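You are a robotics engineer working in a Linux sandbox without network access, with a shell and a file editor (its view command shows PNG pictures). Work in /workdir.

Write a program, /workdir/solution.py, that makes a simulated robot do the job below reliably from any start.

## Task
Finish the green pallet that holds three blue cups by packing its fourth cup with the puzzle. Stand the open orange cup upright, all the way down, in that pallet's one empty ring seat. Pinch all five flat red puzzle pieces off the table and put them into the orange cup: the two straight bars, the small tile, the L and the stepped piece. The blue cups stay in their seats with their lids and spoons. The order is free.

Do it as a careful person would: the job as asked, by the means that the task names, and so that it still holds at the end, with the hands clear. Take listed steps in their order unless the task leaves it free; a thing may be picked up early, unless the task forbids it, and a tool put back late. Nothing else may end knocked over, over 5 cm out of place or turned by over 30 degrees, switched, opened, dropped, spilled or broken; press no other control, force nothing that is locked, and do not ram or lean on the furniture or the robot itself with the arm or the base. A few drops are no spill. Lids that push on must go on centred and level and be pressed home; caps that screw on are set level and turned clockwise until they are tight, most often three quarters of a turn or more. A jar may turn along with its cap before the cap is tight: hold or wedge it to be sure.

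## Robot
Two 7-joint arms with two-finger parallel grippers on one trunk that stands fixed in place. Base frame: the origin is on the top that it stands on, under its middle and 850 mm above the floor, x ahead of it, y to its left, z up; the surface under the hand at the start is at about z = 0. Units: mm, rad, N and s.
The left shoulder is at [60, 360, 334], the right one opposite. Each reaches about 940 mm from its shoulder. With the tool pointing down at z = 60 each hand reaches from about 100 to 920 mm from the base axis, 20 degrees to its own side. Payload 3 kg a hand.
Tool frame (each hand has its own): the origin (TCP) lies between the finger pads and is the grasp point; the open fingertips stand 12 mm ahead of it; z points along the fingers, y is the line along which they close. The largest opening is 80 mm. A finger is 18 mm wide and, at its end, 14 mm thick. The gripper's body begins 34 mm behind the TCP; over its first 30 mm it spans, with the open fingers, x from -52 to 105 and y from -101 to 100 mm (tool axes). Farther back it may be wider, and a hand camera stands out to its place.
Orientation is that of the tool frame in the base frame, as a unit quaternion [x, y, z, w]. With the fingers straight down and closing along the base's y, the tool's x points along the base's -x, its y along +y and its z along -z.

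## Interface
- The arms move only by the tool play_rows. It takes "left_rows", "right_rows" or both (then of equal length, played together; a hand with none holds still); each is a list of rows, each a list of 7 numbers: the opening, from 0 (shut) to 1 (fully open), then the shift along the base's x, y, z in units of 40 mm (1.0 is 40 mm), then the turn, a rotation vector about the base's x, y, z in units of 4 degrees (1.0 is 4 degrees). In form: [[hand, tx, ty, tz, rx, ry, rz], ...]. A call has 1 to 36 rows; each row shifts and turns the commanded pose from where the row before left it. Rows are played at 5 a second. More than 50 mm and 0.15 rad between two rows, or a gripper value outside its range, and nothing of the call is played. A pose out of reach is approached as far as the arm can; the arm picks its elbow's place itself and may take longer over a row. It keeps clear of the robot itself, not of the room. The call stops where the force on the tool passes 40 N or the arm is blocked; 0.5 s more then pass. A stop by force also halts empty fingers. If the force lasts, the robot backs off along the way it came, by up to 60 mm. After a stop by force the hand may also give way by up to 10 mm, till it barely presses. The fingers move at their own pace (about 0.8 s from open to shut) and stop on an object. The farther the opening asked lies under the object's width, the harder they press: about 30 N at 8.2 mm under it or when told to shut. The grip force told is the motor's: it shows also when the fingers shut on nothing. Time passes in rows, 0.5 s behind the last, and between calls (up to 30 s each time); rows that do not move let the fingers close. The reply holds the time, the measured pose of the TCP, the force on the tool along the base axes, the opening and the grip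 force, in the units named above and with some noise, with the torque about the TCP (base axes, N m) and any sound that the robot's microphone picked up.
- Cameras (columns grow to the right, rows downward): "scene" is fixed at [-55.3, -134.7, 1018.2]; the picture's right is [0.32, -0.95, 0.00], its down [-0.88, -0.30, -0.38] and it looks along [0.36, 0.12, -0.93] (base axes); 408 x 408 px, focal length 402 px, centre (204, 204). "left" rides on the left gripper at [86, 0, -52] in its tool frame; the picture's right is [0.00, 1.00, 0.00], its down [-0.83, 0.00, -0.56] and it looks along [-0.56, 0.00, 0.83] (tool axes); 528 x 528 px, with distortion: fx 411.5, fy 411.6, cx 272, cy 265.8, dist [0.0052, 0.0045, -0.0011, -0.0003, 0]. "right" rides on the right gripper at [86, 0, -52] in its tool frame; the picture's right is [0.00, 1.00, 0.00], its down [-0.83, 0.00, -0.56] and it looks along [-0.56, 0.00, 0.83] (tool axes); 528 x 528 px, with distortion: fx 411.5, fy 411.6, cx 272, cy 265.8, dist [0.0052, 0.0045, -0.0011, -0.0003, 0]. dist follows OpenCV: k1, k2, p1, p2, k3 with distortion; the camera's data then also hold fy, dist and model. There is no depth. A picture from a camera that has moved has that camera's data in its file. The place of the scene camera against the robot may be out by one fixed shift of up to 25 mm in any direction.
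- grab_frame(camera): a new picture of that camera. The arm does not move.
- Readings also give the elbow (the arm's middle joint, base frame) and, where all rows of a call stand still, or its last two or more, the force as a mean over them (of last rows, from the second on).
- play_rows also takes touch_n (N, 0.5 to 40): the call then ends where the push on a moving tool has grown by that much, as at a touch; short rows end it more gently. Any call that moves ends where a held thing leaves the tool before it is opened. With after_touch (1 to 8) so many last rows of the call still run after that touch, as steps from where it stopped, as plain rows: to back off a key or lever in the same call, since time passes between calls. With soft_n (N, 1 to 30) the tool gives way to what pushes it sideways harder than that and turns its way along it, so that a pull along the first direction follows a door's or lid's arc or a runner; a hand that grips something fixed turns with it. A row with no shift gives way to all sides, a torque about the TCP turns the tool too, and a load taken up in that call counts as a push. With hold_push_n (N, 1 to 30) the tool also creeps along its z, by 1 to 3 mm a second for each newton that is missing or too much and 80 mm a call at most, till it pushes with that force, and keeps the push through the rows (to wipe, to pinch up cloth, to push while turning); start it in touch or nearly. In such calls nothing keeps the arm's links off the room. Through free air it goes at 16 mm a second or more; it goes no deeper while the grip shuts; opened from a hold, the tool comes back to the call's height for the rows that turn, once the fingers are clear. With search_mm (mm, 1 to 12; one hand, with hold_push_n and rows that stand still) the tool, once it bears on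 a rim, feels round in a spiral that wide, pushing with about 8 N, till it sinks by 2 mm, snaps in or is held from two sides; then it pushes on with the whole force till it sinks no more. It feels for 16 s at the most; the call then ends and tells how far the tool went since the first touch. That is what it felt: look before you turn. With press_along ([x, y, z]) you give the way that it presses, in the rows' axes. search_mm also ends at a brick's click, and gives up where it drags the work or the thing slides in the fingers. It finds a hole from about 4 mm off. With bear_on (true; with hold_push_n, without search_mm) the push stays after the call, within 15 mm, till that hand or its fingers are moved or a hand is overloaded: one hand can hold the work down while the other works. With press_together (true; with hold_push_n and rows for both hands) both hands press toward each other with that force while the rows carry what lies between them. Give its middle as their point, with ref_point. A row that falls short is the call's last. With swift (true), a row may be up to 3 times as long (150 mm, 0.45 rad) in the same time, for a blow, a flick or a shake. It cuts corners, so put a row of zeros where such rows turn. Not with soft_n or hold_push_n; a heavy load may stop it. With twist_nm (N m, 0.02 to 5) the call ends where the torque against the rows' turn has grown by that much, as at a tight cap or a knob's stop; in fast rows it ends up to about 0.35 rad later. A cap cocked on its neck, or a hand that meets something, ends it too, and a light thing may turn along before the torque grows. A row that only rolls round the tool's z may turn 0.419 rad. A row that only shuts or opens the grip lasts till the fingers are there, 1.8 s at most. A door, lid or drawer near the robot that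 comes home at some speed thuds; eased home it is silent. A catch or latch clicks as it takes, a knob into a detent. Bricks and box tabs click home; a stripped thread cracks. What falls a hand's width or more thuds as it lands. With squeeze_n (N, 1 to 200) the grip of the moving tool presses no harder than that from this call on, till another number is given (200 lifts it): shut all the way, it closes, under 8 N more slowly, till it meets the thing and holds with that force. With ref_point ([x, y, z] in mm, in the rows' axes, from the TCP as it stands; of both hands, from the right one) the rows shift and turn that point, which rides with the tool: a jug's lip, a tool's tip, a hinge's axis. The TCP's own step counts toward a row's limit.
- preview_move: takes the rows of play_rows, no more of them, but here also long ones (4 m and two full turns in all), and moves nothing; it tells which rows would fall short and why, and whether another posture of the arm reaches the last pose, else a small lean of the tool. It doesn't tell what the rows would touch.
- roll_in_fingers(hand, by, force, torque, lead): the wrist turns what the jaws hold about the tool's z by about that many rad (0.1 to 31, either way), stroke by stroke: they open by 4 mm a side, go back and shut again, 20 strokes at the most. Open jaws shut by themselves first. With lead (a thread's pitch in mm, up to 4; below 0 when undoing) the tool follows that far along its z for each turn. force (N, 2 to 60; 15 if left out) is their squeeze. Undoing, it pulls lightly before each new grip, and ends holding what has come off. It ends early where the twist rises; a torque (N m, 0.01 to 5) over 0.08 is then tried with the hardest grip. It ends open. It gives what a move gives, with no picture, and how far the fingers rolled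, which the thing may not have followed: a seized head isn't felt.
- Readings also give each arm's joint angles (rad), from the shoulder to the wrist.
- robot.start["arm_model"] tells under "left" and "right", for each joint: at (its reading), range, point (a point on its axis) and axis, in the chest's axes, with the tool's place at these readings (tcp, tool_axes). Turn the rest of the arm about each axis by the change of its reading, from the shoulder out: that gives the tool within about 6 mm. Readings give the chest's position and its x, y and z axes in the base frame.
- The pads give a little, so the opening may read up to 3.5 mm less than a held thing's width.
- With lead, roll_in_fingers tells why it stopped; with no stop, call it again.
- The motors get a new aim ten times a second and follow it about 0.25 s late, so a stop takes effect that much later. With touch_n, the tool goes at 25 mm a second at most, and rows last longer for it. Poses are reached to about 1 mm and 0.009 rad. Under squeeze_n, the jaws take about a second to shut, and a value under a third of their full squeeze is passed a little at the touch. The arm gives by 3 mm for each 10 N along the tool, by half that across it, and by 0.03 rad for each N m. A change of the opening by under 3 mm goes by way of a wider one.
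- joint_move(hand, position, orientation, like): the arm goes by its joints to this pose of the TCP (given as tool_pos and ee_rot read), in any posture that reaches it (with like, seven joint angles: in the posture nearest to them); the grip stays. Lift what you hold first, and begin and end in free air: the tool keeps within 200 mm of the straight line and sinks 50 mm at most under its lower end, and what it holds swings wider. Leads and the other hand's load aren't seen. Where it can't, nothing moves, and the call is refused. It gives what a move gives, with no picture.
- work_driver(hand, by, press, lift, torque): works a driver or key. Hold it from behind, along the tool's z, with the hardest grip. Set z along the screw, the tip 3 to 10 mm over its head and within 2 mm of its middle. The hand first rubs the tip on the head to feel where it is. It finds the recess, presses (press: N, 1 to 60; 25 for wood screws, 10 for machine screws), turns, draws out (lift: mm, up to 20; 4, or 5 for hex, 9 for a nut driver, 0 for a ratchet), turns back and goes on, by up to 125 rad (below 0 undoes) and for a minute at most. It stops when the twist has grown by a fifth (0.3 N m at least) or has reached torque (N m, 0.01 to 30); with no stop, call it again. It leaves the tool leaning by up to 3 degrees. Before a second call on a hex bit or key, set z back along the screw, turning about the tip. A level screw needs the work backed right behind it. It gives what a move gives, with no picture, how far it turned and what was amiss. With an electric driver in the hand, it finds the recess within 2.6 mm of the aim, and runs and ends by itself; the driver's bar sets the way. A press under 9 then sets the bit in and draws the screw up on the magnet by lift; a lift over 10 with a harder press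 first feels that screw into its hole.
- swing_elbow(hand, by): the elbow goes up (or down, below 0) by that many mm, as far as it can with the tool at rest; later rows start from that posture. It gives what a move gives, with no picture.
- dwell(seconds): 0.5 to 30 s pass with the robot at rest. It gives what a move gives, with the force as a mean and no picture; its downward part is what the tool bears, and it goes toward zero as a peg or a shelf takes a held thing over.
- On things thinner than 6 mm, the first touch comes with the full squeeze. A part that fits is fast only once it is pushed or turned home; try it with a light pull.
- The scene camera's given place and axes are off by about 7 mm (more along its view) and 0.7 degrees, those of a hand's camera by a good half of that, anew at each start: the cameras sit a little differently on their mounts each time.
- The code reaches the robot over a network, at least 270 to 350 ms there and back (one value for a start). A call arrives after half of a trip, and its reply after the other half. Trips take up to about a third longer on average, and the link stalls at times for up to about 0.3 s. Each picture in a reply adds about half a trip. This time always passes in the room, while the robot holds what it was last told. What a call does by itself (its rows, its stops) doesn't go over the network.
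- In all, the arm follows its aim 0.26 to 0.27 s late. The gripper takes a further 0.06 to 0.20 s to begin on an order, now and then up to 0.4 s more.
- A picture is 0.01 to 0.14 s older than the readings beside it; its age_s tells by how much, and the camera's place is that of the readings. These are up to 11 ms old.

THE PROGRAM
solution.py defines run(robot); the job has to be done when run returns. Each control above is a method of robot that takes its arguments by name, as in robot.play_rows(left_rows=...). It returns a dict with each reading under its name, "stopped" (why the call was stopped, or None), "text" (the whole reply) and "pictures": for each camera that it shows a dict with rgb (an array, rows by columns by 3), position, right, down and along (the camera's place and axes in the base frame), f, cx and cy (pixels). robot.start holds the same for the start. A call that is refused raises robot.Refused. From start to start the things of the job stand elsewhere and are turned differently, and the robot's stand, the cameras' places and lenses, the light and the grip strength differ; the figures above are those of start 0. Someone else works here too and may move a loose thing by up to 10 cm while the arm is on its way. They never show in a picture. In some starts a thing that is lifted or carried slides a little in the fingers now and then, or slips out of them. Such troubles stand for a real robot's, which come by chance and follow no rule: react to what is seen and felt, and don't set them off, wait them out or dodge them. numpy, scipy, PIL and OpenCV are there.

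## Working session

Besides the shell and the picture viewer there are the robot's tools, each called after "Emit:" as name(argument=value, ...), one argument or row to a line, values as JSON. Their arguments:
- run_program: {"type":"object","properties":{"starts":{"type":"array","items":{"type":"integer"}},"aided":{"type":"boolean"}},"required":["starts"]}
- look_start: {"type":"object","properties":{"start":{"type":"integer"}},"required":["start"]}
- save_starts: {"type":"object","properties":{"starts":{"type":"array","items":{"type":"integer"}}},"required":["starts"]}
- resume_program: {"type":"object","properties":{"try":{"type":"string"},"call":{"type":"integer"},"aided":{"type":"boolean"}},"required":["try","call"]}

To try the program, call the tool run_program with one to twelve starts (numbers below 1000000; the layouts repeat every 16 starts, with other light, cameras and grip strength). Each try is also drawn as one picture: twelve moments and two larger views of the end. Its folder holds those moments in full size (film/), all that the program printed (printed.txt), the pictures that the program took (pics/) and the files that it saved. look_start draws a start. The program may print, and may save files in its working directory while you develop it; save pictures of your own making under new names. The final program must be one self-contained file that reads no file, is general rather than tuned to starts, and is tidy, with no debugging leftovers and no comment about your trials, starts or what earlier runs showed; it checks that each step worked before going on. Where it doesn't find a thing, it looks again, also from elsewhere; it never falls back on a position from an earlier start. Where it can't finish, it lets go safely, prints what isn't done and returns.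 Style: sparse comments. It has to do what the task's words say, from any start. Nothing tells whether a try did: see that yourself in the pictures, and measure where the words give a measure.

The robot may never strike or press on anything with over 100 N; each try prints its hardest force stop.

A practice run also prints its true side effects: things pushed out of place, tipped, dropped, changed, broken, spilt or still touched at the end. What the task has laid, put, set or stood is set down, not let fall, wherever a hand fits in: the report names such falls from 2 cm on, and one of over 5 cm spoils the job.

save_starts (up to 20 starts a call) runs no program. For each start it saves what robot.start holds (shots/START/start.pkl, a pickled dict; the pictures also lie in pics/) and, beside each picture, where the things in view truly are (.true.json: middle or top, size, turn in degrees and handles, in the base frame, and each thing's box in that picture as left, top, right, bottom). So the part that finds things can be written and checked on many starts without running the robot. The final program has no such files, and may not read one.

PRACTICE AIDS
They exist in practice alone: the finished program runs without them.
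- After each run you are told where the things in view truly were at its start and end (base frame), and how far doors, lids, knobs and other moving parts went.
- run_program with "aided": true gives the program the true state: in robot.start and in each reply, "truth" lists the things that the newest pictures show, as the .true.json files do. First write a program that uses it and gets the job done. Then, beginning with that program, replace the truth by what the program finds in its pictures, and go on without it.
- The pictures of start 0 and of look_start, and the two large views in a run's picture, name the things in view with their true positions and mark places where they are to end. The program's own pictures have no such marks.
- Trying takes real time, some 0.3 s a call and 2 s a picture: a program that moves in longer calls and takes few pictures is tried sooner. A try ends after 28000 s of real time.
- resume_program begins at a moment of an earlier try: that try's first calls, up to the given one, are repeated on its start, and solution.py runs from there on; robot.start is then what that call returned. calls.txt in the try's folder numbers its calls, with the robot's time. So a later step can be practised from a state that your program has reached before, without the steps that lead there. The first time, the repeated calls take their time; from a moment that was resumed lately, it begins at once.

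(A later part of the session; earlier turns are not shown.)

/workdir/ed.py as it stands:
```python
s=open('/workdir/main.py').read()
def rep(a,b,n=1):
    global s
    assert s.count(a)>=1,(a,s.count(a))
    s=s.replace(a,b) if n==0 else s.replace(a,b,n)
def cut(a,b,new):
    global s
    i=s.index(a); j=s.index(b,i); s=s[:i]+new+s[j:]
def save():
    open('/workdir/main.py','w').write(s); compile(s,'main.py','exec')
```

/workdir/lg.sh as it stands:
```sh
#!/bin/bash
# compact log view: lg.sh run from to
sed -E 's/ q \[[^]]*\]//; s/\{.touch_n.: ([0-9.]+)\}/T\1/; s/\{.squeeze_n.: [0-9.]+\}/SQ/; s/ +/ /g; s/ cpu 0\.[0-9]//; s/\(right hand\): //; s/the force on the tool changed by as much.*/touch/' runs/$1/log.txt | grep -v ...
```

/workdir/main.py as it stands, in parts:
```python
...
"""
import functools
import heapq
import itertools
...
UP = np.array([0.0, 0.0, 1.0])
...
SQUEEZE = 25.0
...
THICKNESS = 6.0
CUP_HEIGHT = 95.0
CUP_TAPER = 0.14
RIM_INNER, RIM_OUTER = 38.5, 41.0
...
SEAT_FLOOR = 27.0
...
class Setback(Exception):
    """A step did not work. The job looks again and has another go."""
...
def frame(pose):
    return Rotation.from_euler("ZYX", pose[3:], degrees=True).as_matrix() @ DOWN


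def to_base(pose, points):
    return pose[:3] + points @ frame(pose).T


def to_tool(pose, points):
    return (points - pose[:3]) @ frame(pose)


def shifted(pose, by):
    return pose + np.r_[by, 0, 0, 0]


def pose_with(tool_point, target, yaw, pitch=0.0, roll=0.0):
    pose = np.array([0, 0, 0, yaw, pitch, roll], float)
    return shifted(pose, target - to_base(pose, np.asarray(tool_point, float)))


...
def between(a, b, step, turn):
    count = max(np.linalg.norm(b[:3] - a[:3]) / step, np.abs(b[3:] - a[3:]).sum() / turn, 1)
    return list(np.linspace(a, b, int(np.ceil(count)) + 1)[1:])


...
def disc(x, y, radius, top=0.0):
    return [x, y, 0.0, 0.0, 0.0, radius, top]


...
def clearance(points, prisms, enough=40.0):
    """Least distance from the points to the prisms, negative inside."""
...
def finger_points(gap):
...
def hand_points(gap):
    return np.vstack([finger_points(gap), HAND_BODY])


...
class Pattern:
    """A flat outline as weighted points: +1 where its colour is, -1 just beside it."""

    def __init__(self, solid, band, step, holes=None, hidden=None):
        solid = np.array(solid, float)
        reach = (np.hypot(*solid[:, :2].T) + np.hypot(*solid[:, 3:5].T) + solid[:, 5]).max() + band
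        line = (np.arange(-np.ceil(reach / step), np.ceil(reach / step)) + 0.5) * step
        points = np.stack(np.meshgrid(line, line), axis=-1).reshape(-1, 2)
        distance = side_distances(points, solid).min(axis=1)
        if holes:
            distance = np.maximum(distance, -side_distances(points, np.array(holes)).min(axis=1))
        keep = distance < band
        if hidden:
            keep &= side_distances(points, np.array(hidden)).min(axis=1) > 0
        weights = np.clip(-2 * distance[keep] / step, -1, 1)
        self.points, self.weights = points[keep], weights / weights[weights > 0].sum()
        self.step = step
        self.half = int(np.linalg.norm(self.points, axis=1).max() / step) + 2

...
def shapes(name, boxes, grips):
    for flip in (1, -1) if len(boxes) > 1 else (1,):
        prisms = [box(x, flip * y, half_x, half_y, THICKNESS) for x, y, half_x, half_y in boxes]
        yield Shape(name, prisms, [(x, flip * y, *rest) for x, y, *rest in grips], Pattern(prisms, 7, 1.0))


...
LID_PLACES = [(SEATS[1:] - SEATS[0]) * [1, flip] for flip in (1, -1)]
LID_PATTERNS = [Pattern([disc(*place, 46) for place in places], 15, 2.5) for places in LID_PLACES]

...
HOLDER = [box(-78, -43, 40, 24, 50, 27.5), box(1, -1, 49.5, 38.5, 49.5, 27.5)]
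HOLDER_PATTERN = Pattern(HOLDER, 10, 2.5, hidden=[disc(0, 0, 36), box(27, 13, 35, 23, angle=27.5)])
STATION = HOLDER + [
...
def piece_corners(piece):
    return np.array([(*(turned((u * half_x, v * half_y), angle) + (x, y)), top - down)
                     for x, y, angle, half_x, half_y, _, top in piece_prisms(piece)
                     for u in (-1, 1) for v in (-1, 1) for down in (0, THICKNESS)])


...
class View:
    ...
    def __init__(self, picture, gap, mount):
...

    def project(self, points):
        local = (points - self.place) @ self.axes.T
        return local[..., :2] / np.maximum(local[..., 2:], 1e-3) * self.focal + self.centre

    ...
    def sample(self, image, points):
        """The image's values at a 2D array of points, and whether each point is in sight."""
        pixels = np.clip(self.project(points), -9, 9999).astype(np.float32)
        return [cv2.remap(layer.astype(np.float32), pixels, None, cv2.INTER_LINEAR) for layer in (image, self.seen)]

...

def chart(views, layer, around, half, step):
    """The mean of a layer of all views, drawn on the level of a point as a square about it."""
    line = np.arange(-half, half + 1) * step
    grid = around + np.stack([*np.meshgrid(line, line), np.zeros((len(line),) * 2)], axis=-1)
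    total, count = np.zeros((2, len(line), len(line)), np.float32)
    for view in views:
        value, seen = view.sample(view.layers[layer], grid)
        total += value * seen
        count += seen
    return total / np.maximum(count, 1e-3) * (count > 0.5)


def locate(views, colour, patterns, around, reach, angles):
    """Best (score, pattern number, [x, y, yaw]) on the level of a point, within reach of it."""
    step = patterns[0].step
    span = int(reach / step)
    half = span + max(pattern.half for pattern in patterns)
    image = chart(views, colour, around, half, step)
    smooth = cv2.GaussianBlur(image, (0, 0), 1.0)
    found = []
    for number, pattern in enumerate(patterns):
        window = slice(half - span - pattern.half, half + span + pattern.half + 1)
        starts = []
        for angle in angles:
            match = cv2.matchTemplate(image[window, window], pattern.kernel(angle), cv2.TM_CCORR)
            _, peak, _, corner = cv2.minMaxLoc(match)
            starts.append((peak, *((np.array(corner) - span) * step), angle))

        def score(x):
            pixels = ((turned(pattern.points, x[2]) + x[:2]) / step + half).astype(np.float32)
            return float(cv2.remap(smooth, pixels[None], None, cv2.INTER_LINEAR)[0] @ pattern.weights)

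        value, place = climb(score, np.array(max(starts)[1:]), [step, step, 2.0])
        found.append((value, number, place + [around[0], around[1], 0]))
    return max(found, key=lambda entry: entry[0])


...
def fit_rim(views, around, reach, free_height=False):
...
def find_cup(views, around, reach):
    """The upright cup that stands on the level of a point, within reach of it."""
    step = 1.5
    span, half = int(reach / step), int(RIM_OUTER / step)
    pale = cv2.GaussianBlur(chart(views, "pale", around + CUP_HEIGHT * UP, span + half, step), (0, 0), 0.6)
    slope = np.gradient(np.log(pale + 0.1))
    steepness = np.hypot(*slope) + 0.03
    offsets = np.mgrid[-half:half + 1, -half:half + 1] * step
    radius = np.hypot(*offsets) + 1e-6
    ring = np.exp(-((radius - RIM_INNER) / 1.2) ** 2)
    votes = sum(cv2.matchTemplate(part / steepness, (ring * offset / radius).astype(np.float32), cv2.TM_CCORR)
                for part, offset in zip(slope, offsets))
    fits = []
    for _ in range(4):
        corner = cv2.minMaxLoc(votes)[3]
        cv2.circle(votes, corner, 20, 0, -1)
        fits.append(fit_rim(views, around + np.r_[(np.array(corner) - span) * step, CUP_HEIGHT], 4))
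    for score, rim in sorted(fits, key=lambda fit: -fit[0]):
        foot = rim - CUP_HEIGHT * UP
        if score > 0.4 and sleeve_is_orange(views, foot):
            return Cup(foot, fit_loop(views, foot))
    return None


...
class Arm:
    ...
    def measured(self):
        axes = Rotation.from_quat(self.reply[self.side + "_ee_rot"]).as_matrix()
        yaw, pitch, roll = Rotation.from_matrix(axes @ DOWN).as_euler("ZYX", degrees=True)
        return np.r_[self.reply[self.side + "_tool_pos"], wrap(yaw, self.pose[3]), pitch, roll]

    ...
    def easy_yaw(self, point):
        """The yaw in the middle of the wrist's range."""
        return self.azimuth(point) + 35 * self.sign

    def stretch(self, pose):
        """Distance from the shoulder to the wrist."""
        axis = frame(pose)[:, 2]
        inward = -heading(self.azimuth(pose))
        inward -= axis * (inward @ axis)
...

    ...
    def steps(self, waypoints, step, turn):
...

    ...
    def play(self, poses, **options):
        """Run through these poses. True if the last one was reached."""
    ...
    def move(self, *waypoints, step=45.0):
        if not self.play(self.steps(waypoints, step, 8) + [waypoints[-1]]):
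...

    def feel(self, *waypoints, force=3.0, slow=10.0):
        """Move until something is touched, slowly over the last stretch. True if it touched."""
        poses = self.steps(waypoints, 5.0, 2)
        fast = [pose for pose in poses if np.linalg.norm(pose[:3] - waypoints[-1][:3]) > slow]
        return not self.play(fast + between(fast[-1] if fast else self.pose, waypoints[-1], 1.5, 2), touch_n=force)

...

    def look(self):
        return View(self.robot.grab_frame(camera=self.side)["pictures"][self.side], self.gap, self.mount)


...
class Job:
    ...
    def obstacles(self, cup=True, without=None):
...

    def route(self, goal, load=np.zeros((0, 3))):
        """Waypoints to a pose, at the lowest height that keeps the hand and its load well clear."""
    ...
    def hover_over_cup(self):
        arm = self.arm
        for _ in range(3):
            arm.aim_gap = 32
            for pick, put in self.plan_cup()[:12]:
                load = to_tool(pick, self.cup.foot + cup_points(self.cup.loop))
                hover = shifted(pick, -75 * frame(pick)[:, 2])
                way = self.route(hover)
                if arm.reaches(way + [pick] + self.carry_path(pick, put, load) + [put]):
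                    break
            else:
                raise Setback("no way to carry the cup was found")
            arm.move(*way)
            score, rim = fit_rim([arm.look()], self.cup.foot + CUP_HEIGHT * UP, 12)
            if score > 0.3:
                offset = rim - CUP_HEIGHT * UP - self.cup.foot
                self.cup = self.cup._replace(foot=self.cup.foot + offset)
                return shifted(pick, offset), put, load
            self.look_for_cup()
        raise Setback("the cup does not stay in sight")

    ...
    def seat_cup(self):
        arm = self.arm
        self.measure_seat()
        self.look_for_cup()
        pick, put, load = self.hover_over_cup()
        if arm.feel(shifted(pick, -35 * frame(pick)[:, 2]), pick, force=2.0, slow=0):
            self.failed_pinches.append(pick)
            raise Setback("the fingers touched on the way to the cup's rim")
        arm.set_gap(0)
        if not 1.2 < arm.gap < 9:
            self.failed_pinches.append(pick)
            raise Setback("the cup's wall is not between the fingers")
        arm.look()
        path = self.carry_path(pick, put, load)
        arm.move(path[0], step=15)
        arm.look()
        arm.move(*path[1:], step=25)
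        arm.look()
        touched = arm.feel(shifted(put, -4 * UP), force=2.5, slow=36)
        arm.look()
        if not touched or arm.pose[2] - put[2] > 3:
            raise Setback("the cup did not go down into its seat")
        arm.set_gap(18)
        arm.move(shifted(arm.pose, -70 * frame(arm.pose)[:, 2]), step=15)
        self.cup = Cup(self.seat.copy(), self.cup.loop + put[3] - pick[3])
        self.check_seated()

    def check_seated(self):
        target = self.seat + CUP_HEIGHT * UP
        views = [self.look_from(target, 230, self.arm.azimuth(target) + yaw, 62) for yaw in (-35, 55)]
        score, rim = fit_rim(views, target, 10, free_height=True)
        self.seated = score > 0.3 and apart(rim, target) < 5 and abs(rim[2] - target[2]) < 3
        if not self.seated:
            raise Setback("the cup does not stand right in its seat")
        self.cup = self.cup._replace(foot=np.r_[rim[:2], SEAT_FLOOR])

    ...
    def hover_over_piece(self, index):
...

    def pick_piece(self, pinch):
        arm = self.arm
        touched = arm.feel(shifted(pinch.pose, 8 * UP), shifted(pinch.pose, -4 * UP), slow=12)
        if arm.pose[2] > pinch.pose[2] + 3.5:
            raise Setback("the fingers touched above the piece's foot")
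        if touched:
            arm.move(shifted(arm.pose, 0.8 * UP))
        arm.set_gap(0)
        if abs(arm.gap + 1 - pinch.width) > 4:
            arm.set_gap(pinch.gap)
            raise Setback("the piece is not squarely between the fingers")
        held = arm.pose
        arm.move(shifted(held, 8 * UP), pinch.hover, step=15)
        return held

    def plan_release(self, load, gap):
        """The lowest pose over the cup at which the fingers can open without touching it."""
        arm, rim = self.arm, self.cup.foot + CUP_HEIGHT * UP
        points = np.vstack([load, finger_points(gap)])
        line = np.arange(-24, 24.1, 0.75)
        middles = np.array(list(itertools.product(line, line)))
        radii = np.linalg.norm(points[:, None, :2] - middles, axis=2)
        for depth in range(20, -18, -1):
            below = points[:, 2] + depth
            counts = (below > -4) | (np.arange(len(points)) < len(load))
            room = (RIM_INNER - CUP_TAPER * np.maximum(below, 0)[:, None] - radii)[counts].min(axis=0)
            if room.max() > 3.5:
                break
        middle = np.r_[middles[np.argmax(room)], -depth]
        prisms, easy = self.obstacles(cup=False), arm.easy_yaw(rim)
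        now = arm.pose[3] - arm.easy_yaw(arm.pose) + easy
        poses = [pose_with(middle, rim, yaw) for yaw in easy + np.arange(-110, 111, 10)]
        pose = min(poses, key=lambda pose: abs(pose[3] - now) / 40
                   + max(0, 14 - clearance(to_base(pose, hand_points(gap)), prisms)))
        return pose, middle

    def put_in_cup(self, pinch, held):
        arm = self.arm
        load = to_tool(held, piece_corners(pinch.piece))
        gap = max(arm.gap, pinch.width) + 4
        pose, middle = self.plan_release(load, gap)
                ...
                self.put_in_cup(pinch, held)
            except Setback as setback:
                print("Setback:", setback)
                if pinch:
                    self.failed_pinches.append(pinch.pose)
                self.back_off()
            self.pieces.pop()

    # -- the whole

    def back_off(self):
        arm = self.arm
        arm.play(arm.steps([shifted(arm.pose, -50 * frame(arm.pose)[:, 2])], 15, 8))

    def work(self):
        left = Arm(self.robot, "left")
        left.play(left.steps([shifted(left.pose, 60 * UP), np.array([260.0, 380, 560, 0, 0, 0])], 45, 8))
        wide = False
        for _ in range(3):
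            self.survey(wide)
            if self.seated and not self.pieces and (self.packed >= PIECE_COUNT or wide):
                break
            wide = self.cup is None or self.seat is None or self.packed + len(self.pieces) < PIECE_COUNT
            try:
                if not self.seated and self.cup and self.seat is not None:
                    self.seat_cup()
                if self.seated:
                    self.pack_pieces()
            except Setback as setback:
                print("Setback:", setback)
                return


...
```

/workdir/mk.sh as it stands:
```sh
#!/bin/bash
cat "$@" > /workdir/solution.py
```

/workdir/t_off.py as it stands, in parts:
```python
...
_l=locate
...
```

View /workdir/tmp/m2.png

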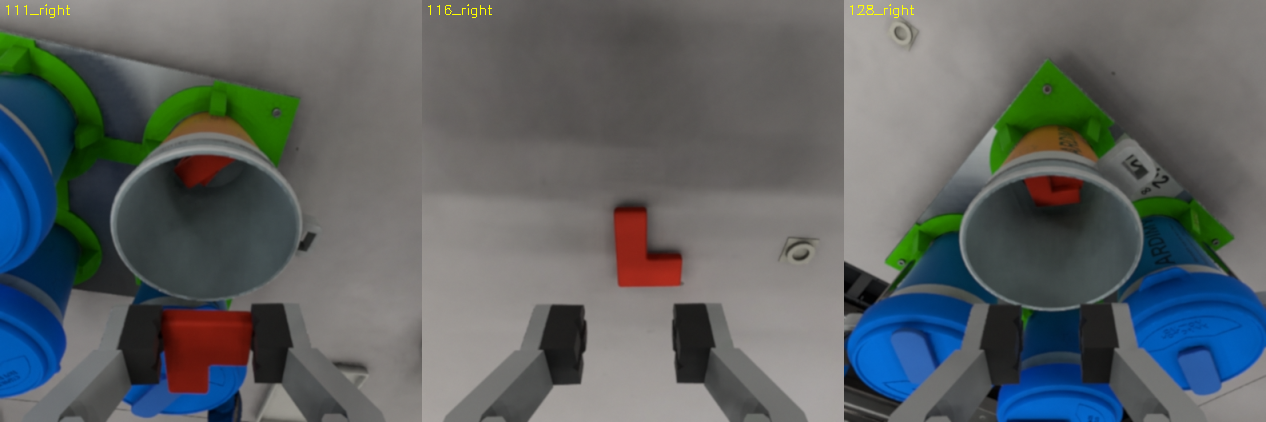

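```bash
cd /workdir
python3 - <<'EOF'
exec(open('/workdir/ed.py').read())
rep("import functools\n","import copy\nimport functools\n")
rep("def __init__(self, solid, band, step, holes=None, hidden=None):","def __init__(self, solid, band, step, thickness=0.0, holes=None, hidden=None):")
rep("        self.step = step\n","        self.step, self.thickness = step, thickness\n")
rep("Pattern(prisms, 7, 1.0)","Pattern(prisms, 7, 1.0, THICKNESS - 1)")
rep("Pattern([disc(*place, 46) for place in places], 15, 2.5)","Pattern([disc(*place, 46) for place in places], 15, 2.5, 10)")
rep("Pattern(HOLDER, 10, 2.5, hidden","Pattern(HOLDER, 10, 2.5, 10, hidden")
rep("def chart(views, layer, around, half, step):","def chart(views, layer, around, half, step, thickness=0.0):")
rep("""        value, seen = view.sample(view.layers[layer], grid)
""","""        value, seen = view.sample(view.layers[layer], grid + thickness / 2 * UP)
        if thickness:
            value, seen = np.minimum((value, seen), view.sample(view.layers[layer], grid - thickness / 2 * UP))
""")
rep("image = chart(views, colour, around, half, step)","image = chart(views, colour, around, half, step, patterns[0].thickness)")
rep("""    def project(self, points):""","""    def carried(self, pose, to):
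        \"\"\"This view as if the hand had been at another pose.\"\"\"
        view = copy.copy(self)
        view.place, view.axes = to_base(to, to_tool(pose, self.place)), self.axes @ frame(pose) @ frame(to).T
        view.seen = np.ones_like(self.seen)
        return view

    def project(self, points):""")
cut("    def feel(self,","    def look(self):",'''    def feel(self, *waypoints, force=3.0, creep=0.0, creep_step=0.8):
        """Move until something is touched, creeping over the last stretch. True if it touched."""
        end = waypoints[-1]
        brisk = [pose for pose in self.steps(waypoints, 4.0, 2) if np.linalg.norm(pose[:3] - end[:3]) >= creep]
        return not self.play(brisk + between(brisk[-1] if brisk else self.pose, end, creep_step, 2), touch_n=force)

    def set_gap(self, gap, rise=0.0):
        self.aim_gap = gap
        self.play([shifted(self.pose, rise * UP)] * 3, squeeze_n=SQUEEZE)

    def holds(self):
        return self.aim_gap == 0 and self.gap > 1.2

''')
rep("pick, force=2.0, slow=0)","pick, force=2.0)")
rep("force=2.5, slow=36)","force=2.5, creep=34, creep_step=1.5)")
rep('''        self.cup = self.cup._replace(foot=np.r_[rim[:2], SEAT_FLOOR])''','''        self.cup = self.cup._replace(foot=rim - CUP_HEIGHT * UP)''')
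cut("    def pick_piece(","    # -- the whole",'''    def pick_piece(self, pinch):
        """Returns the pose at which the piece was taken."""
        arm = self.arm
        touched = arm.feel(shifted(pinch.pose, 8 * UP), shifted(pinch.pose, -3.5 * UP), creep=9)
        if arm.pose[2] > pinch.pose[2] + 3.5:
            raise Setback("the fingers touched something above the piece's foot")
        arm.set_gap(0, rise=1.0 if touched else 0.0)
        if abs(arm.gap + 1 - pinch.width) > 4:
            arm.set_gap(pinch.gap)
            raise Setback("the piece is not squarely between the fingers")
        taken = arm.pose
        arm.move(shifted(taken, 8 * UP), pinch.hover, step=15)
        return taken

    def held_piece(self, view, piece, taken):
        """The corners, in the tool's frame, of the piece that this view shows between the fingers."""
        middle = np.array([piece.x, piece.y, piece.z + THICKNESS / 2])
        score, _, (x, y, yaw) = locate([view.carried(self.arm.measured(), taken)], "red", [piece.shape.pattern],
                                       middle, 16, int(piece.yaw) + np.arange(-36, 37, 6))
        return to_tool(taken, piece_corners(piece._replace(x=x, y=y, yaw=yaw))) if score > 0.25 else None

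    def release_point(self, load, gap, margin):
        """The point of the tool to bring to the middle of the rim, so that the open fingers are deepest in the cup."""
        points = np.vstack([load, finger_points(gap)])
        is_load = np.arange(len(points)) < len(load)
        line = np.arange(-30, 30.1, 0.75)
        middles = np.array(list(itertools.product(line, line)))
        radii = np.linalg.norm(points[:, None, :2] - middles, axis=2) + 1.5 * is_load[:, None]
        for depth in range(20, -18, -1):
            below = points[:, 2] + depth
            room = (RIM_INNER - CUP_TAPER * np.maximum(below, 0)[:, None] - radii)[is_load | (below > -4)].min(axis=0)
            if room.max() > margin:
                break
        return np.r_[middles[np.argmax(room)], -depth]

    def release_yaw(self, point, gap):
        arm, rim, prisms = self.arm, self.cup.foot + CUP_HEIGHT * UP, self.obstacles(cup=False)
        easy = arm.easy_yaw(rim)
        now = easy + arm.pose[3] - arm.easy_yaw(arm.pose)
        return min(easy + np.arange(-110, 111, 10), key=lambda yaw: abs(yaw - now) / 40 + max(
            0, 14 - clearance(to_base(pose_with(point, rim, yaw), hand_points(gap)), prisms)))

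    def put_in_cup(self, pinch, taken):
        arm, rim = self.arm, self.cup.foot + CUP_HEIGHT * UP
        load = to_tool(taken, piece_corners(pinch.piece))
        gap = max(arm.gap, pinch.width) + 4
        point = self.release_point(load, gap, 4.5)
        yaw = self.release_yaw(point, gap)
        above = pose_with(point * [1, 1, 0], rim + 62 * UP, yaw)
        arm.move(*self.route(above, load), step=35)
        for margin in (4.5, 7.0, 12.0):
            view = arm.look()
            score, rim = fit_rim([view], rim, 6)
            if score < 0.25:
                self.seated = False
                raise Setback("the cup is not where it was")
            seen = self.held_piece(view, pinch.piece, taken)
            pose = pose_with(self.release_point(load if seen is None else seen, gap, margin), rim, yaw)
            touched = arm.feel(np.r_[pose[:2], rim[2] + 40, pose[3:]], pose, force=2.5)
            if not arm.holds():
                raise Setback("the piece slipped out over the cup")
            if not touched:
                break
            arm.move(np.r_[arm.pose[:2], above[2:]], step=15)
        else:
            raise Setback("the piece does not pass the cup's rim")
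        arm.set_gap(gap)
        arm.move(np.r_[arm.pose[:2], above[2:]], step=15)
        if self.held_piece(arm.look(), pinch.piece, taken) is not None:
            arm.set_gap(gap + 15)
        self.packed += 1

    def pack_pieces(self):
        """Pack the pieces that are known, those that lie most freely first."""
        self.pieces.sort(key=lambda piece: clearance(piece_corners(piece) + 10 * UP, self.obstacles(without=piece), 150))
        while self.pieces and self.seated:
            pinch = None
            try:
                pinch = self.hover_over_piece(-1)
                self.put_in_cup(pinch, self.pick_piece(pinch))
            except Setback as setback:
                print("Setback:", setback)
                if pinch:
                    self.failed_pinches.append(pinch.pose)
                    self.let_go(pinch.pose, pinch.gap)
            self.pieces.pop()

''')
cut("    def back_off(self):","    def work(self):",'''    def let_go(self, pose, gap):
        """Set what the hand still holds down where it was taken, and draw the hand back."""
        arm = self.arm
        if arm.holds():
            arm.play(arm.steps(self.route(shifted(pose, 45 * UP)), 25, 8))
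            arm.feel(shifted(arm.pose, (pose[2] - 3 - arm.pose[2]) * UP), force=2.5, creep=12, creep_step=1.2)
            arm.set_gap(gap)
        arm.play(arm.steps([shifted(arm.pose, -55 * frame(arm.pose)[:, 2])], 15, 8))

''')
rep("for _ in range(3):\n            self.survey","for _ in range(4):\n            self.survey")
save()
EOF
sed -i 's/plan_release/release_point held_piece/' dev.py; python3 t_off.py runs/010_start{4,15} && ./mk.sh main.py dev.py
```

```text
== runs/010_start4
[ 0.5 -1.9  0.9  0.3 -0.1  0.1]
  loc blue 0.81 0 [448.8  83.7   0. ]
  loc green 0.54 0 [ 251.3 -603.7   -0. ]
  loc black 0.7 0 [ 524.8 -609.9    0. ]
  loc black 0.7 0 [ 525.2 -608.2   -0. ]
  rim 0.73 [432.3 -61.5]  rim 0.04 [ 208.  -646.7]  rim 0.02 [431.1  67.9]  rim 0.01 [ 208.  -545.4]  loc green 0.11 0 [ 518.3 -588.7  213.5]

 Cup(foot=array([432.3, -61.5,   0. ]), loop=354.0) t 18.0
bar [ 465.6 -546.5    0.   195.4]; L [ 261.5 -168.8    0.   327.9]; bar [ 535.4 -540.5    0.   250.2]; tile [ 244.8 -457.5    0.   221.2]; stepped piece [ 626.8 -583.5    0.   183.6]; tile [ 270.2 -233.3    0.    90. ]
== runs/010_start15
[-1.5  2.9  8.6  0.2 -0.2  0.2]
  loc blue 0.82 0 [450.6  68.7   0.4]
  loc green 0.54 0 [ 251.3 -603.8   -0. ]
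  loc black 0.68 0 [ 525.5 -609.2    0.1]
  loc black 0.68 0 [ 524.1 -610.4    0. ]
  loc black 0.68 0 [ 523.9 -610.2    0. ]
  rim 0.69 [288.9 -91.9]  rim 0.05 [ 205.1 -645.1]  rim 0.04 [ 208.3 -551.1]  rim 0.02 [432.5  55.8]  loc red 0.9 4 [ 430.8 -718.4  166.8]

 Cup(foot=array([288.9, -91.9,   0. ]), loop=201.0) t 18.6
bar [ 576.9 -264.9    0.   268.1]; L [ 409.9 -346.     0.    63.1]; bar [ 470.7 -306.7    0.   204.5]; stepped piece [ 430.8 -718.4   39.   166.8]; tile [ 594.8 -555.7    0.   236.6]; tile [ 270.4 -247.4    0.    90. ]
```

Emit:
run_program(
  starts=[0,1,4,5,7,9,11,12,14,15],
)

```text
start 0: the program ran to its end; ended at 321 s after 131 calls; force stops 0; side effects: none; picture: runs/012_start0/film.png
truly, at the start (base frame, mm): cup middle [215.0, -57.0, 48.0], turned -48.0 degrees; loaded pallet front right seat top [239.0, 119.0, 27.0], turned -45.0 degrees; L-shaped puzzle piece middle [339.0, -80.0, 3.0], turned 62.0 degrees; stepped puzzle piece middle [397.0, -428.0, 3.0], turned -162.0 degrees; puzzle tile middle [378.0, -284.0, 3.0], turned -159.0 degrees; puzzle bar middle [497.0, -67.0, 3.0], turned -164.0 degrees; puzzle bar middle [562.0, -218.0, 3.0], turned -25.0 degrees; coffee spoon middle [367.0, 193.0, 92.0], turned -21.0 degrees; lid stopper middle [318.0, 183.0, 131.0], turned to 0.0 degrees (shut 0.0, open 80.0); cup lid middle [320.0, 204.0, 119.0], turned -9.0 degrees; cup middle [327.0, 199.0, 75.0], turned -9.0 degrees; cup pallet middle [569.0, -498.0, 25.0], turned -45.0 degrees; puzzle tile middle [336.0, -237.0, 3.0], turned -45.0 degrees; lid stopper middle [260.0, 275.0, 131.0], turned to 0.0 degrees (shut 0.0, open 80.0); cup lid middle [242.0, 275.0, 119.0], turned 119.0 degrees; cup lid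 middle [163.0, 191.0, 119.0], turned -174.0 degrees
truly, at the end (base frame, mm): cup middle [243.0, 111.0, 75.0], turned -78.0 degrees; loaded pallet front right seat top [239.0, 119.0, 27.0], turned -45.0 degrees; L-shaped puzzle piece middle [236.0, 117.0, 58.0], turned 79.0 degrees; puzzle bar middle [242.0, 117.0, 46.0], turned -145.0 degrees; puzzle bar middle [242.0, 116.0, 52.0], turned 20.0 degrees; lid stopper middle [260.0, 275.0, 131.0], turned to 0.0 degrees (shut 0.0, open 80.0); coffee spoon middle [220.0, 317.0, 92.0], turned 112.0 degrees; cup lid middle [242.0, 275.0, 119.0], turned 119.0 degrees
truly, parts that move: lid stopper turns from 0 (shut) to 80 (open) degrees: 0 at the start, 0 to 0 on the way, 0 at the end; lid stopper turns from 0 (shut) to 80 (open) degrees: 0 at the start, 0 to 0 on the way, 0 at the end; lid stopper turns from 0 (shut) to 80 (open) degrees: 0 at the start, 0 to 0 on the way, 0 at the end; lid stopper turns from 0 (shut) to 80 (open) degrees: 0 at the start, 0 to 0 on the way, 0 at the end
seated True packed 5 left 0

start 1: the program ran to its end; ended at 113 s after 43 calls; force stops 0; side effects: none; picture: runs/012_start1/film.png
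truly, at the start (base frame, mm): cup middle [349.0, -34.0, 48.0], turned -4.0 degrees; loaded pallet front right seat top [453.0, 221.0, 27.0], turned -90.0 degrees; L-shaped puzzle piece middle [198.0, -124.0, 3.0], turned -86.0 degrees; stepped puzzle piece middle [248.0, -298.0, 3.0], turned -54.0 degrees; puzzle tile middle [540.0, -478.0, 3.0], turned 108.0 degrees; puzzle bar middle [573.0, -398.0, 3.0], turned -155.0 degrees; puzzle bar middle [445.0, -175.0, 3.0], turned 85.0 degrees; lid stopper middle [555.0, 211.0, 131.0], turned to 0.0 degrees (shut 0.0, open 80.0); coffee spoon middle [596.0, 183.0, 92.0], turned -66.0 degrees; cup lid middle [570.0, 224.0, 119.0], turned -54.0 degrees; cup middle [572.0, 215.0, 75.0], turned -54.0 degrees; suction tool middle [525.0, -608.0, 60.0], turned -152.0 degrees; lid stopper middle [578.0, 316.0, 131.0], turned to 0.0 degrees (shut 0.0, open 80.0); cup lid middle [450.0, 325.0, 119.0], turned 141.0 degrees; cup pallet middle [250.0, -605.0, 25.0], turned -90.0 degrees; puzzle tile middle [270.0, -99.0, 3.0], turned -90.0 degrees
truly, at the end (base frame, mm): cup middle [354.0, -57.0, 30.0], turned -23.0 degrees; loaded pallet front right seat top [453.0, 221.0, 27.0], turned -90.0 degrees; L-shaped puzzle piece middle [198.0, -124.0, 3.0], turned -86.0 degrees; stepped puzzle piece middle [248.0, -298.0, 3.0], turned -54.0 degrees; puzzle tile middle [540.0, -478.0, 3.0], turned 108.0 degrees; puzzle bar middle [573.0, -398.0, 3.0], turned -155.0 degrees; puzzle bar middle [445.0, -175.0, 3.0], turned 85.0 degrees; lid stopper middle [555.0, 211.0, 131.0], turned to 0.0 degrees (shut 0.0, open 80.0); cup lid middle [570.0, 224.0, 119.0], turned -54.0 degrees; cup lid middle [450.0, 325.0, 119.0], turned 141.0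 degrees; puzzle tile middle [270.0, -99.0, 3.0], turned -90.0 degrees; cup middle [572.0, 215.0, 75.0], turned -54.0 degrees; coffee spoon middle [596.0, 183.0, 92.0], turned -66.0 degrees; cup middle [446.0, 333.0, 75.0], turned 141.0 degrees; cup pallet middle [510.0, 275.0, 25.0], turned -90.0 degrees; lid stopper middle [459.0, 344.0, 131.0], turned to 0.0 degrees (shut 0.0, open 80.0)
truly, parts that move: lid stopper turns from 0 (shut) to 80 (open) degrees: 0 at the start, 0 to 0 on the way, 0 at the end; lid stopper turns from 0 (shut) to 80 (open) degrees: 0 at the start, 0 to 0 on the way, 0 at the end; lid stopper turns from 0 (shut) to 80 (open) degrees: 0 at the start, 0 to 0 on the way, 0 at the end; lid stopper turns from 0 (shut) to 80 (open) degrees: 0 at the start, 0 to 0 on the way, 0 at the end
Setback: a move ended early (stopped in row 9 (right hand): the held thing left the tool; the commanded pose is now the measured one)
seated False packed 0 left 5

start 4: the program ran to its end; ended at 118 s after 46 calls; force stops 0; side effects: cup is still touched; picture: runs/012_start4/film.png
truly, at the start (base frame, mm): cup middle [440.0, -63.0, 48.0], turned -7.0 degrees; loaded pallet front right seat top [453.0, 86.0, 27.0], turned -90.0 degrees; L-shaped puzzle piece middle [261.0, -169.0, 3.0], turned -32.0 degrees; stepped puzzle piece middle [626.0, -584.0, 3.0], turned -177.0 degrees; puzzle tile middle [244.0, -458.0, 3.0], turned 41.0 degrees; puzzle bar middle [465.0, -547.0, 3.0], turned -165.0 degrees; puzzle bar middle [535.0, -541.0, 3.0], turned 70.0 degrees; lid stopper middle [555.0, 76.0, 131.0], turned to 0.0 degrees (shut 0.0, open 80.0); cup lid middle [570.0, 89.0, 119.0], turned -54.0 degrees; coffee spoon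 middle [596.0, 48.0, 92.0], turned -66.0 degrees; cup middle [572.0, 80.0, 75.0], turned -54.0 degrees; lid stopper middle [578.0, 181.0, 131.0], turned to 0.0 degrees (shut 0.0, open 80.0); cup lid middle [565.0, 194.0, 119.0], turned 74.0 degrees; cup middle [446.0, 198.0, 75.0], turned 141.0 degrees; cup pallet middle [510.0, 140.0, 25.0], turned -90.0 degrees; cup middle [569.0, 202.0, 75.0], turned 74.0 degrees
truly, at the end (base frame, mm): cup middle [460.0, 81.0, 76.0], turned -37.0 degrees; loaded pallet front right seat top [453.0, 87.0, 27.0], turned -90.0 degrees; L-shaped puzzle piece middle [261.0, -169.0, 3.0], turned -32.0 degrees; stepped puzzle piece middle [626.0, -584.0, 3.0], turned -177.0 degrees; puzzle tile middle [244.0, -458.0, 3.0], turned 41.0 degrees; puzzle bar middle [465.0, -547.0, 3.0], turned -165.0 degrees; puzzle bar middle [535.0, -541.0, 3.0], turned 70.0 degrees; lid stopper middle [555.0, 76.0, 131.0], turned to 0.0 degrees (shut 0.0, open 80.0); cup lid middle [570.0, 89.0, 119.0], turned -54.0 degrees; cup middle [572.0, 80.0, 75.0], turned -54.0 degrees; cup pallet middle [510.0, 140.0, 25.0], turned -90.0 degrees; cup lid middle [450.0, 190.0, 119.0], turned 141.0 degrees; cup middle [446.0, 198.0, 75.0], turned 141.0 degrees; coffee spoon middle [596.0, 48.0, 92.0], turned -64.0 degrees; lid stopper middle [459.0, 209.0, 131.0], turned to 0.0 degrees (shut 0.0, open 80.0); coffee spoon middle [415.0, 223.0, 92.0], turned 131.0 degrees
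truly, parts that move: lid stopper turns from 0 (shut) to 80 (open) degrees: 0 at the start, 0 to 0 on the way, 0 at the end; lid stopper turns from 0 (shut) to 80 (open) degrees: 0 at the start, 0 to 0 on the way, 0 at the end; lid stopper turns from 0 (shut) to 80 (open) degrees: 0 at the start, 0 to 0 on the way, 0 at the end; lid stopper turns from 0 (shut) to 80 (open) degrees: 0 at the start, 0 to 0 on the way, 0 at the end
Setback: the cup did not go down into its seat
seated False packed 0 left 5

start 5: the program ran to its end; ended at 443 s after 192 calls; force stops 0; side effects: none; picture: runs/012_start5/film.png
truly, at the start (base frame, mm): cup middle [310.0, -30.0, 48.0], turned -52.0 degrees; loaded pallet front right seat top [330.0, 190.0, 27.0], turned -90.0 degrees; L-shaped puzzle piece middle [195.0, -303.0, 3.0], turned 13.0 degrees; stepped puzzle piece middle [254.0, -134.0, 3.0], turned -53.0 degrees; puzzle tile middle [110.0, -195.0, 3.0], turned 175.0 degrees; puzzle bar middle [624.0, -163.0, 3.0], turned -114.0 degrees; puzzle bar middle [361.0, -306.0, 3.0], turned -106.0 degrees; lid stopper middle [455.0, 285.0, 131.0], turned to 0.0 degrees (shut 0.0, open 80.0); cup lid middle [442.0, 298.0, 119.0], turned 74.0 degrees; coffee spoon middle [457.0, 343.0, 92.0], turned 62.0 degrees; lid stopper middle [336.0, 313.0, 131.0], turned to 0.0 degrees (shut 0.0, open 80.0); cup lid middle [447.0, 193.0, 119.0], turned -54.0 degrees; lid stopper middle [432.0, 179.0, 131.0], turned to 0.0 degrees (shut 0.0, open 80.0); cup lid middle [328.0, 294.0, 119.0], turned 141.0 degrees; cup middle [446.0, 305.0, 75.0], turned 74.0 degrees; coffee spoon middle [473.0, 152.0, 92.0], turned -66.0 degrees
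truly, at the end (base frame, mm): cup middle [335.0, 183.0, 75.0], turned -52.0 degrees; loaded pallet front right seat top [330.0, 190.0, 27.0], turned -90.0 degrees; L-shaped puzzle piece middle [325.0, 192.0, 56.0], turned -78.0 degrees; puzzle tile middle [19.0, -165.0, 3.0], turned 177.0 degrees; puzzle bar middle [335.0, 194.0, 48.0], turned -55.0 degrees; lid stopper middle [432.0, 179.0, 131.0], turned to 0.0 degrees (shut 0.0, open 80.0); coffee spoon middle [473.0, 152.0, 92.0], turned -62.0 degrees; lid stopper middle [336.0, 313.0, 131.0], turned to 0.0 degrees (shut 0.0, open 80.0); cup lid middle [447.0, 193.0, 119.0], turned -54.0 degrees; coffee spoon middle [292.0, 327.0, 92.0], turned 133.0 degrees; cup lid middle [328.0, 294.0, 119.0], turned 141.0 degrees
truly, parts that move: lid stopper turns from 0 (shut) to 80 (open) degrees: 0 at the start, 0 to 0 on the way, 0 at the end; lid stopper turns from 0 (shut) to 80 (open) degrees: 0 at the start, 0 to 0 on the way, 0 at the end; lid stopper turns from 0 (shut) to 80 (open) degrees: 0 at the start, 0 to 0 on the way, 0 at the end; lid stopper turns from 0 (shut) to 80 (open) degrees: 0 at the start, 0 to 0 on the way, 0 at the end
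Setback: the tile is not where it was
Setback: a move ended early (stopped in row 17 (right hand): the held thing left the tool; the commanded pose is now the measured one)
Setback: the hand cannot get at the tile
Setback: the hand cannot get at the tile
Setback: the hand cannot get at the tile
seated True packed 4 left 0

start 7: the program ran to its end; ended at 337 s after 131 calls; force stops 0; side effects: none; picture: runs/012_start7/film.png
truly, at the start (base frame, mm): cup middle [298.0, 26.0, 48.0], turned 72.0 degrees; loaded pallet front right seat top [453.0, 232.0, 27.0], turned -90.0 degrees; L-shaped puzzle piece middle [198.0, -333.0, 3.0], turned 30.0 degrees; stepped puzzle piece middle [566.0, -285.0, 3.0], turned -50.0 degrees; puzzle tile middle [316.0, -359.0, 3.0], turned 159.0 degrees; puzzle bar middle [564.0, -24.0, 3.0], turned 88.0 degrees; puzzle bar middle [486.0, -234.0, 3.0], turned -116.0 degrees; coffee spoon middle [596.0, 194.0, 92.0], turned -66.0 degrees; lid stopper middle [555.0, 222.0, 131.0], turned to 0.0 degrees (shut 0.0, open 80.0); cup lid middle [570.0, 235.0, 119.0], turned -54.0 degrees; suction tool middle [525.0, -558.0, 60.0], turned -152.0 degrees; lid stopper middle [578.0, 327.0, 131.0], turned to 0.0 degrees (shut 0.0, open 80.0); cup middle [572.0, 226.0, 75.0], turned -54.0 degrees; cup lid middle [565.0, 340.0, 119.0], turned 74.0 degrees; coffee spoon middle [580.0, 386.0, 92.0], turned 62.0 degrees; cup middle [569.0, 348.0, 75.0], turned 74.0 degrees
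truly, at the end (base frame, mm): cup middle [458.0, 238.0, 75.0], turned 40.0 degrees; puzzle bar middle [460.0, 232.0, 54.0], turned 85.0 degrees; puzzle bar middle [450.0, 230.0, 62.0], turned -47.0 degrees; suction tool middle [525.0, -558.0, 60.0], turned -152.0 degrees; cup pallet middle [250.0, -555.0, 25.0], turned -90.0 degrees
truly, parts that move: lid stopper turns from 0 (shut) to 80 (open) degrees: 0 at the start, 0 to 0 on the way, 0 at the end; lid stopper turns from 0 (shut) to 80 (open) degrees: 0 at the start, 0 to 0 on the way, 0 at the end; lid stopper turns from 0 (shut) to 80 (open) degrees: 0 at the start, 0 to 0 on the way, 0 at the end; lid stopper turns from 0 (shut) to 80 (open) degrees: 0 at the start, 0 to 0 on the way, 0 at the end
seated True packed 5 left 0

start 9: the program ran to its end; ended at 331 s after 133 calls; force stops 0; side effects: none; picture: runs/012_start9/film.png
truly, at the start (base frame, mm): cup middle [229.0, -54.0, 48.0], turned 108.0 degrees; loaded pallet front right seat top [366.0, 140.0, 27.0], turned -90.0 degrees; L-shaped puzzle piece middle [373.0, -283.0, 3.0], turned 161.0 degrees; stepped puzzle piece middle [542.0, -425.0, 3.0], turned -176.0 degrees; puzzle tile middle [346.0, -601.0, 3.0], turned -127.0 degrees; puzzle bar middle [446.0, -88.0, 3.0], turned 119.0 degrees; puzzle bar middle [384.0, -208.0, 3.0], turned -29.0 degrees; coffee spoon middle [509.0, 102.0, 92.0], turned -66.0 degrees; lid stopper middle [468.0, 129.0, 131.0], turned to 0.0 degrees (shut 0.0, open 80.0); cup lid middle [483.0, 143.0, 119.0], turned -54.0 degrees; cup middle [485.0, 134.0, 75.0], turned -54.0 degrees; cup lid middle [364.0, 244.0, 119.0], turned 141.0 degrees; suction tool middle [474.0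, -608.0, 60.0], turned -152.0 degrees; cup pallet middle [423.0, 194.0, 25.0], turned -90.0 degrees; cup middle [359.0, 252.0, 75.0], turned 141.0 degrees
truly, at the end (base frame, mm): cup middle [358.0, 146.0, 75.0], turned 141.0 degrees; L-shaped puzzle piece middle [372.0, 140.0, 58.0], turned -128.0 degrees; puzzle bar middle [366.0, 140.0, 46.0], turned 134.0 degrees; puzzle bar middle [364.0, 139.0, 52.0], turned -13.0 degrees; suction tool middle [474.0, -608.0, 60.0], turned -152.0 degrees
truly, parts that move: lid stopper turns from 0 (shut) to 80 (open) degrees: 0 at the start, 0 to 0 on the way, 0 at the end; lid stopper turns from 0 (shut) to 80 (open) degrees: 0 at the start, 0 to 0 on the way, 0 at the end; lid stopper turns from 0 (shut) to 80 (open) degrees: 0 at the start, 0 to 0 on the way, 0 at the end; lid stopper turns from 0 (shut) to 80 (open) degrees: 0 at the start, 0 to 0 on the way, 0 at the end
seated True packed 5 left 0

start 11: the program ran to its end; ended at 325 s after 132 calls; force stops 0; side effects: none; picture: runs/012_start11/film.png
truly, at the start (base frame, mm): cup middle [342.0, -169.0, 48.0], turned 88.0 degrees; loaded pallet front right seat top [453.0, 121.0, 27.0], turned -90.0 degrees; L-shaped puzzle piece middle [509.0, -158.0, 3.0], turned 4.0 degrees; stepped puzzle piece middle [664.0, -660.0, -5.0], turned -86.0 degrees; puzzle tile middle [255.0, -285.0, 3.0], turned -101.0 degrees; puzzle bar middle [420.0, -249.0, 3.0], turned -49.0 degrees; puzzle bar middle [556.0, -374.0, 3.0], turned 124.0 degrees; lid stopper middle [555.0, 111.0, 131.0], turned to 0.0 degrees (shut 0.0, open 80.0); coffee spoon middle [596.0, 83.0, 92.0], turned -66.0 degrees; cup lid middle [570.0, 124.0, 119.0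], turned -54.0 degrees; cup middle [572.0, 115.0, 75.0], turned -54.0 degrees; cup lid middle [565.0, 229.0, 119.0], turned 74.0 degrees; cup pallet middle [510.0, 175.0, 25.0], turned -90.0 degrees; cup middle [569.0, 237.0, 75.0], turned 74.0 degrees; coffee spoon middle [580.0, 275.0, 92.0], turned 62.0 degrees; suction tool middle [525.0, -558.0, 60.0], turned -152.0 degrees
truly, at the end (base frame, mm): cup middle [460.0, 126.0, 75.0], turned 43.0 degrees; loaded pallet front right seat top [453.0, 121.0, 27.0], turned -90.0 degrees; L-shaped puzzle piece middle [453.0, 120.0, 51.0], turned 52.0 degrees; puzzle bar middle [459.0, 121.0, 62.0], turned -18.0 degrees; suction tool middle [525.0, -558.0, 60.0], turned -152.0 degrees; cup pallet middle [250.0, -555.0, 25.0], turned -90.0 degrees
truly, parts that move: lid stopper turns from 0 (shut) to 80 (open) degrees: 0 at the start, 0 to 0 on the way, 0 at the end; lid stopper turns from 0 (shut) to 80 (open) degrees: 0 at the start, 0 to 0 on the way, 0 at the end; lid stopper turns from 0 (shut) to 80 (open) degrees: 0 at the start, 0 to 0 on the way, 0 at the end; lid stopper turns from 0 (shut) to 80 (open) degrees: 0 at the start, 0 to 0 on the way, 0 at the end
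seated True packed 5 left 0

start 12: the program ran to its end; ended at 329 s after 131 calls; force stops 2, the hardest at 40 N; side effects: none; picture: runs/012_start12/film.png
truly, at the start (base frame, mm): cup middle [307.0, 7.0, 48.0], turned 158.0 degrees; loaded pallet front right seat top [347.0, 140.0, 27.0], turned -90.0 degrees; L-shaped puzzle piece middle [291.0, -444.0, 3.0], turned 41.0 degrees; stepped puzzle piece middle [540.0, -466.0, 3.0], turned -148.0 degrees; puzzle bar middle [278.0, -252.0, 3.0], turned 100.0 degrees; puzzle bar middle [492.0, -181.0, 3.0], turned 109.0 degrees; coffee spoon middle [490.0, 102.0, 92.0], turned -66.0 degrees; lid stopper middle [449.0, 130.0, 131.0], turned to 0.0 degrees (shut 0.0, open 80.0); cup lid middle [464.0, 143.0, 119.0], turned -54.0 degrees; cup middle [466.0, 134.0, 75.0], turned -54.0 degrees; suction tool middle [525.0, -608.0, 60.0], turned -152.0 degrees; lid stopper middle [472.0, 235.0, 131.0], turned to 0.0 degrees (shut 0.0, open 80.0); cup lid middle [459.0, 248.0, 119.0], turned 74.0 degrees; cup pallet middle [250.0, -605.0, 25.0], turned -90.0 degrees; cup lid middle [344.0, 244.0, 119.0], turned 141.0 degrees; lid stopper middle [353.0, 263.0, 131.0], turned to 0.0 degrees (shut 0.0, open 80.0)
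truly, at the end (base frame, mm): cup middle [341.0, 142.0, 75.0], turned 158.0 degrees; loaded pallet front right seat top [347.0, 140.0, 27.0], turned -90.0 degrees; L-shaped puzzle piece middle [347.0, 135.0, 51.0], turned 138.0 degrees; stepped puzzle piece middle [347.0, 140.0, 40.0], turned -80.0 degrees; puzzle bar middle [352.0, 135.0, 63.0], turned 134.0 degrees; suction tool middle [525.0, -608.0, 60.0], turned -152.0 degrees; cup pallet middle [250.0, -605.0, 25.0], turned -90.0 degrees
truly, parts that move: lid stopper turns from 0 (shut) to 80 (open) degrees: 0 at the start, 0 to 0 on the way, 0 at the end; lid stopper turns from 0 (shut) to 80 (open) degrees: 0 at the start, 0 to 0 on the way, 0 at the end; lid stopper turns from 0 (shut) to 80 (open) degrees: 0 at the start, 0 to 0 on the way, 0 at the end; lid stopper turns from 0 (shut) to 80 (open) degrees: 0 at the start, 0 to 0 on the way, 0 at the end
seated True packed 5 left 0

start 14: the program ran to its end; ended at 326 s after 131 calls; force stops 0; side effects: none; picture: runs/012_start14/film.png
truly, at the start (base frame, mm): cup middle [392.0, 98.0, 48.0], turned 74.0 degrees; loaded pallet front right seat top [453.0, 233.0, 27.0], turned -90.0 degrees; L-shaped puzzle piece middle [186.0, -181.0, 3.0], turned 94.0 degrees; stepped puzzle piece middle [338.0, -107.0, 3.0], turned -39.0 degrees; puzzle tile middle [450.0, -156.0, 3.0], turned -36.0 degrees; puzzle bar middle [604.0, -430.0, 3.0], turned 137.0 degrees; puzzle bar middle [452.0, -381.0, 3.0], turned -79.0 degrees; lid stopper middle [555.0, 222.0, 131.0], turned to 0.0 degrees (shut 0.0, open 80.0); coffee spoon middle [596.0, 195.0, 92.0], turned -66.0 degrees; cup lid middle [570.0, 236.0, 119.0], turned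 -54.0 degrees; cup middle [572.0, 227.0, 75.0], turned -54.0 degrees; lid stopper middle [578.0, 328.0, 131.0], turned to 0.0 degrees (shut 0.0, open 80.0); cup lid middle [565.0, 341.0, 119.0], turned 74.0 degrees; cup lid middle [451.0, 337.0, 119.0], turned 141.0 degrees; lid stopper middle [459.0, 356.0, 131.0], turned to 0.0 degrees (shut 0.0, open 80.0); suction tool middle [524.0, -558.0, 60.0], turned -152.0 degrees
truly, at the end (base frame, mm): cup middle [458.0, 237.0, 75.0], turned 42.0 degrees; loaded pallet front right seat top [453.0, 233.0, 27.0], turned -90.0 degrees; L-shaped puzzle piece middle [449.0, 230.0, 52.0], turned 87.0 degrees; puzzle bar middle [456.0, 233.0, 55.0], turned 170.0 degrees; puzzle bar middle [457.0, 231.0, 61.0], turned -31.0 degrees; suction tool middle [524.0, -558.0, 60.0], turned -152.0 degrees; cup pallet middle [250.0, -555.0, 25.0], turned -90.0 degrees
truly, parts that move: lid stopper turns from 0 (shut) to 80 (open) degrees: 0 at the start, 0 to 0 on the way, 0 at the end; lid stopper turns from 0 (shut) to 80 (open) degrees: 0 at the start, 0 to 0 on the way, 0 at the end; lid stopper turns from 0 (shut) to 80 (open) degrees: 0 at the start, 0 to 0 on the way, 0 at the end; lid stopper turns from 0 (shut) to 80 (open) degrees: 0 at the start, 0 to 0 on the way, 0 at the end
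seated True packed 5 left 0

start 15: the program ran to its end; ended at 422 s after 166 calls; force stops 0; side effects: none; picture: runs/012_start15/film.png
truly, at the start (base frame, mm): cup middle [280.0, -95.0, 48.0], turned -159.0 degrees; loaded pallet front right seat top [453.0, 71.0, 27.0], turned -90.0 degrees; L-shaped puzzle piece middle [409.0, -346.0, 3.0], turned 63.0 degrees; stepped puzzle piece middle [430.0, -719.0, 41.0], turned 166.0 degrees; puzzle tile middle [594.0, -556.0, 3.0], turned 57.0 degrees; puzzle bar middle [576.0, -265.0, 3.0], turned -92.0 degrees; puzzle bar middle [470.0, -307.0, 3.0], turned 24.0 degrees; lid stopper middle [555.0, 60.0, 131.0], turned to 0.0 degrees (shut 0.0, open 80.0); coffee spoon middle [596.0, 33.0, 92.0], turned -66.0 degrees; cup lid middle [570.0, 74.0, 119.0], turned -54.0 degrees; cup middle [572.0, 65.0, 75.0], turned -54.0 degrees; cup lid middle [565.0, 179.0, 119.0], turned 74.0 degrees; cup lid middle [451.0, 175.0, 119.0], turned 141.0 degrees; lid stopper middle [459.0, 194.0, 131.0], turned to 0.0 degrees (shut 0.0, open 80.0); cup middle [569.0, 186.0, 75.0], turned 74.0 degrees; suction tool middle [524.0, -608.0, 60.0], turned -152.0 degrees
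truly, at the end (base frame, mm): cup middle [446.0, 68.0, 75.0], turned -162.0 degrees; L-shaped puzzle piece middle [451.0, 63.0, 60.0], turned 125.0 degrees; puzzle bar middle [456.0, 67.0, 55.0], turned -42.0 degrees; suction tool middle [524.0, -608.0, 60.0], turned -152.0 degrees; cup pallet middle [250.0, -605.0, 25.0], turned -90.0 degrees
truly, parts that move: lid stopper turns from 0 (shut) to 80 (open) degrees: 0 at the start, 0 to 0 on the way, 0 at the end; lid stopper turns from 0 (shut) to 80 (open) degrees: 0 at the start, 0 to 0 on the way, 0 at the end; lid stopper turns from 0 (shut) to 80 (open) degrees: 0 at the start, 0 to 0 on the way, 0 at the end; lid stopper turns from 0 (shut) to 80 (open) degrees: 0 at the start, 0 to 0 on the way, 0 at the end; lid stopper turns from 0 (shut) to 80 (open) degrees: 0 at the start, 0 to 0 on the way, 0 at the end; lid stopper turns from 0 (shut) to 80 (open) degrees: 0 at the start, 0 to 0 on the way, 0 at the end
Setback: a move ended early (stopped in row 8 (right hand): the held thing left the tool; the commanded pose is now the measured one)
seated True packed 5 left 0
```

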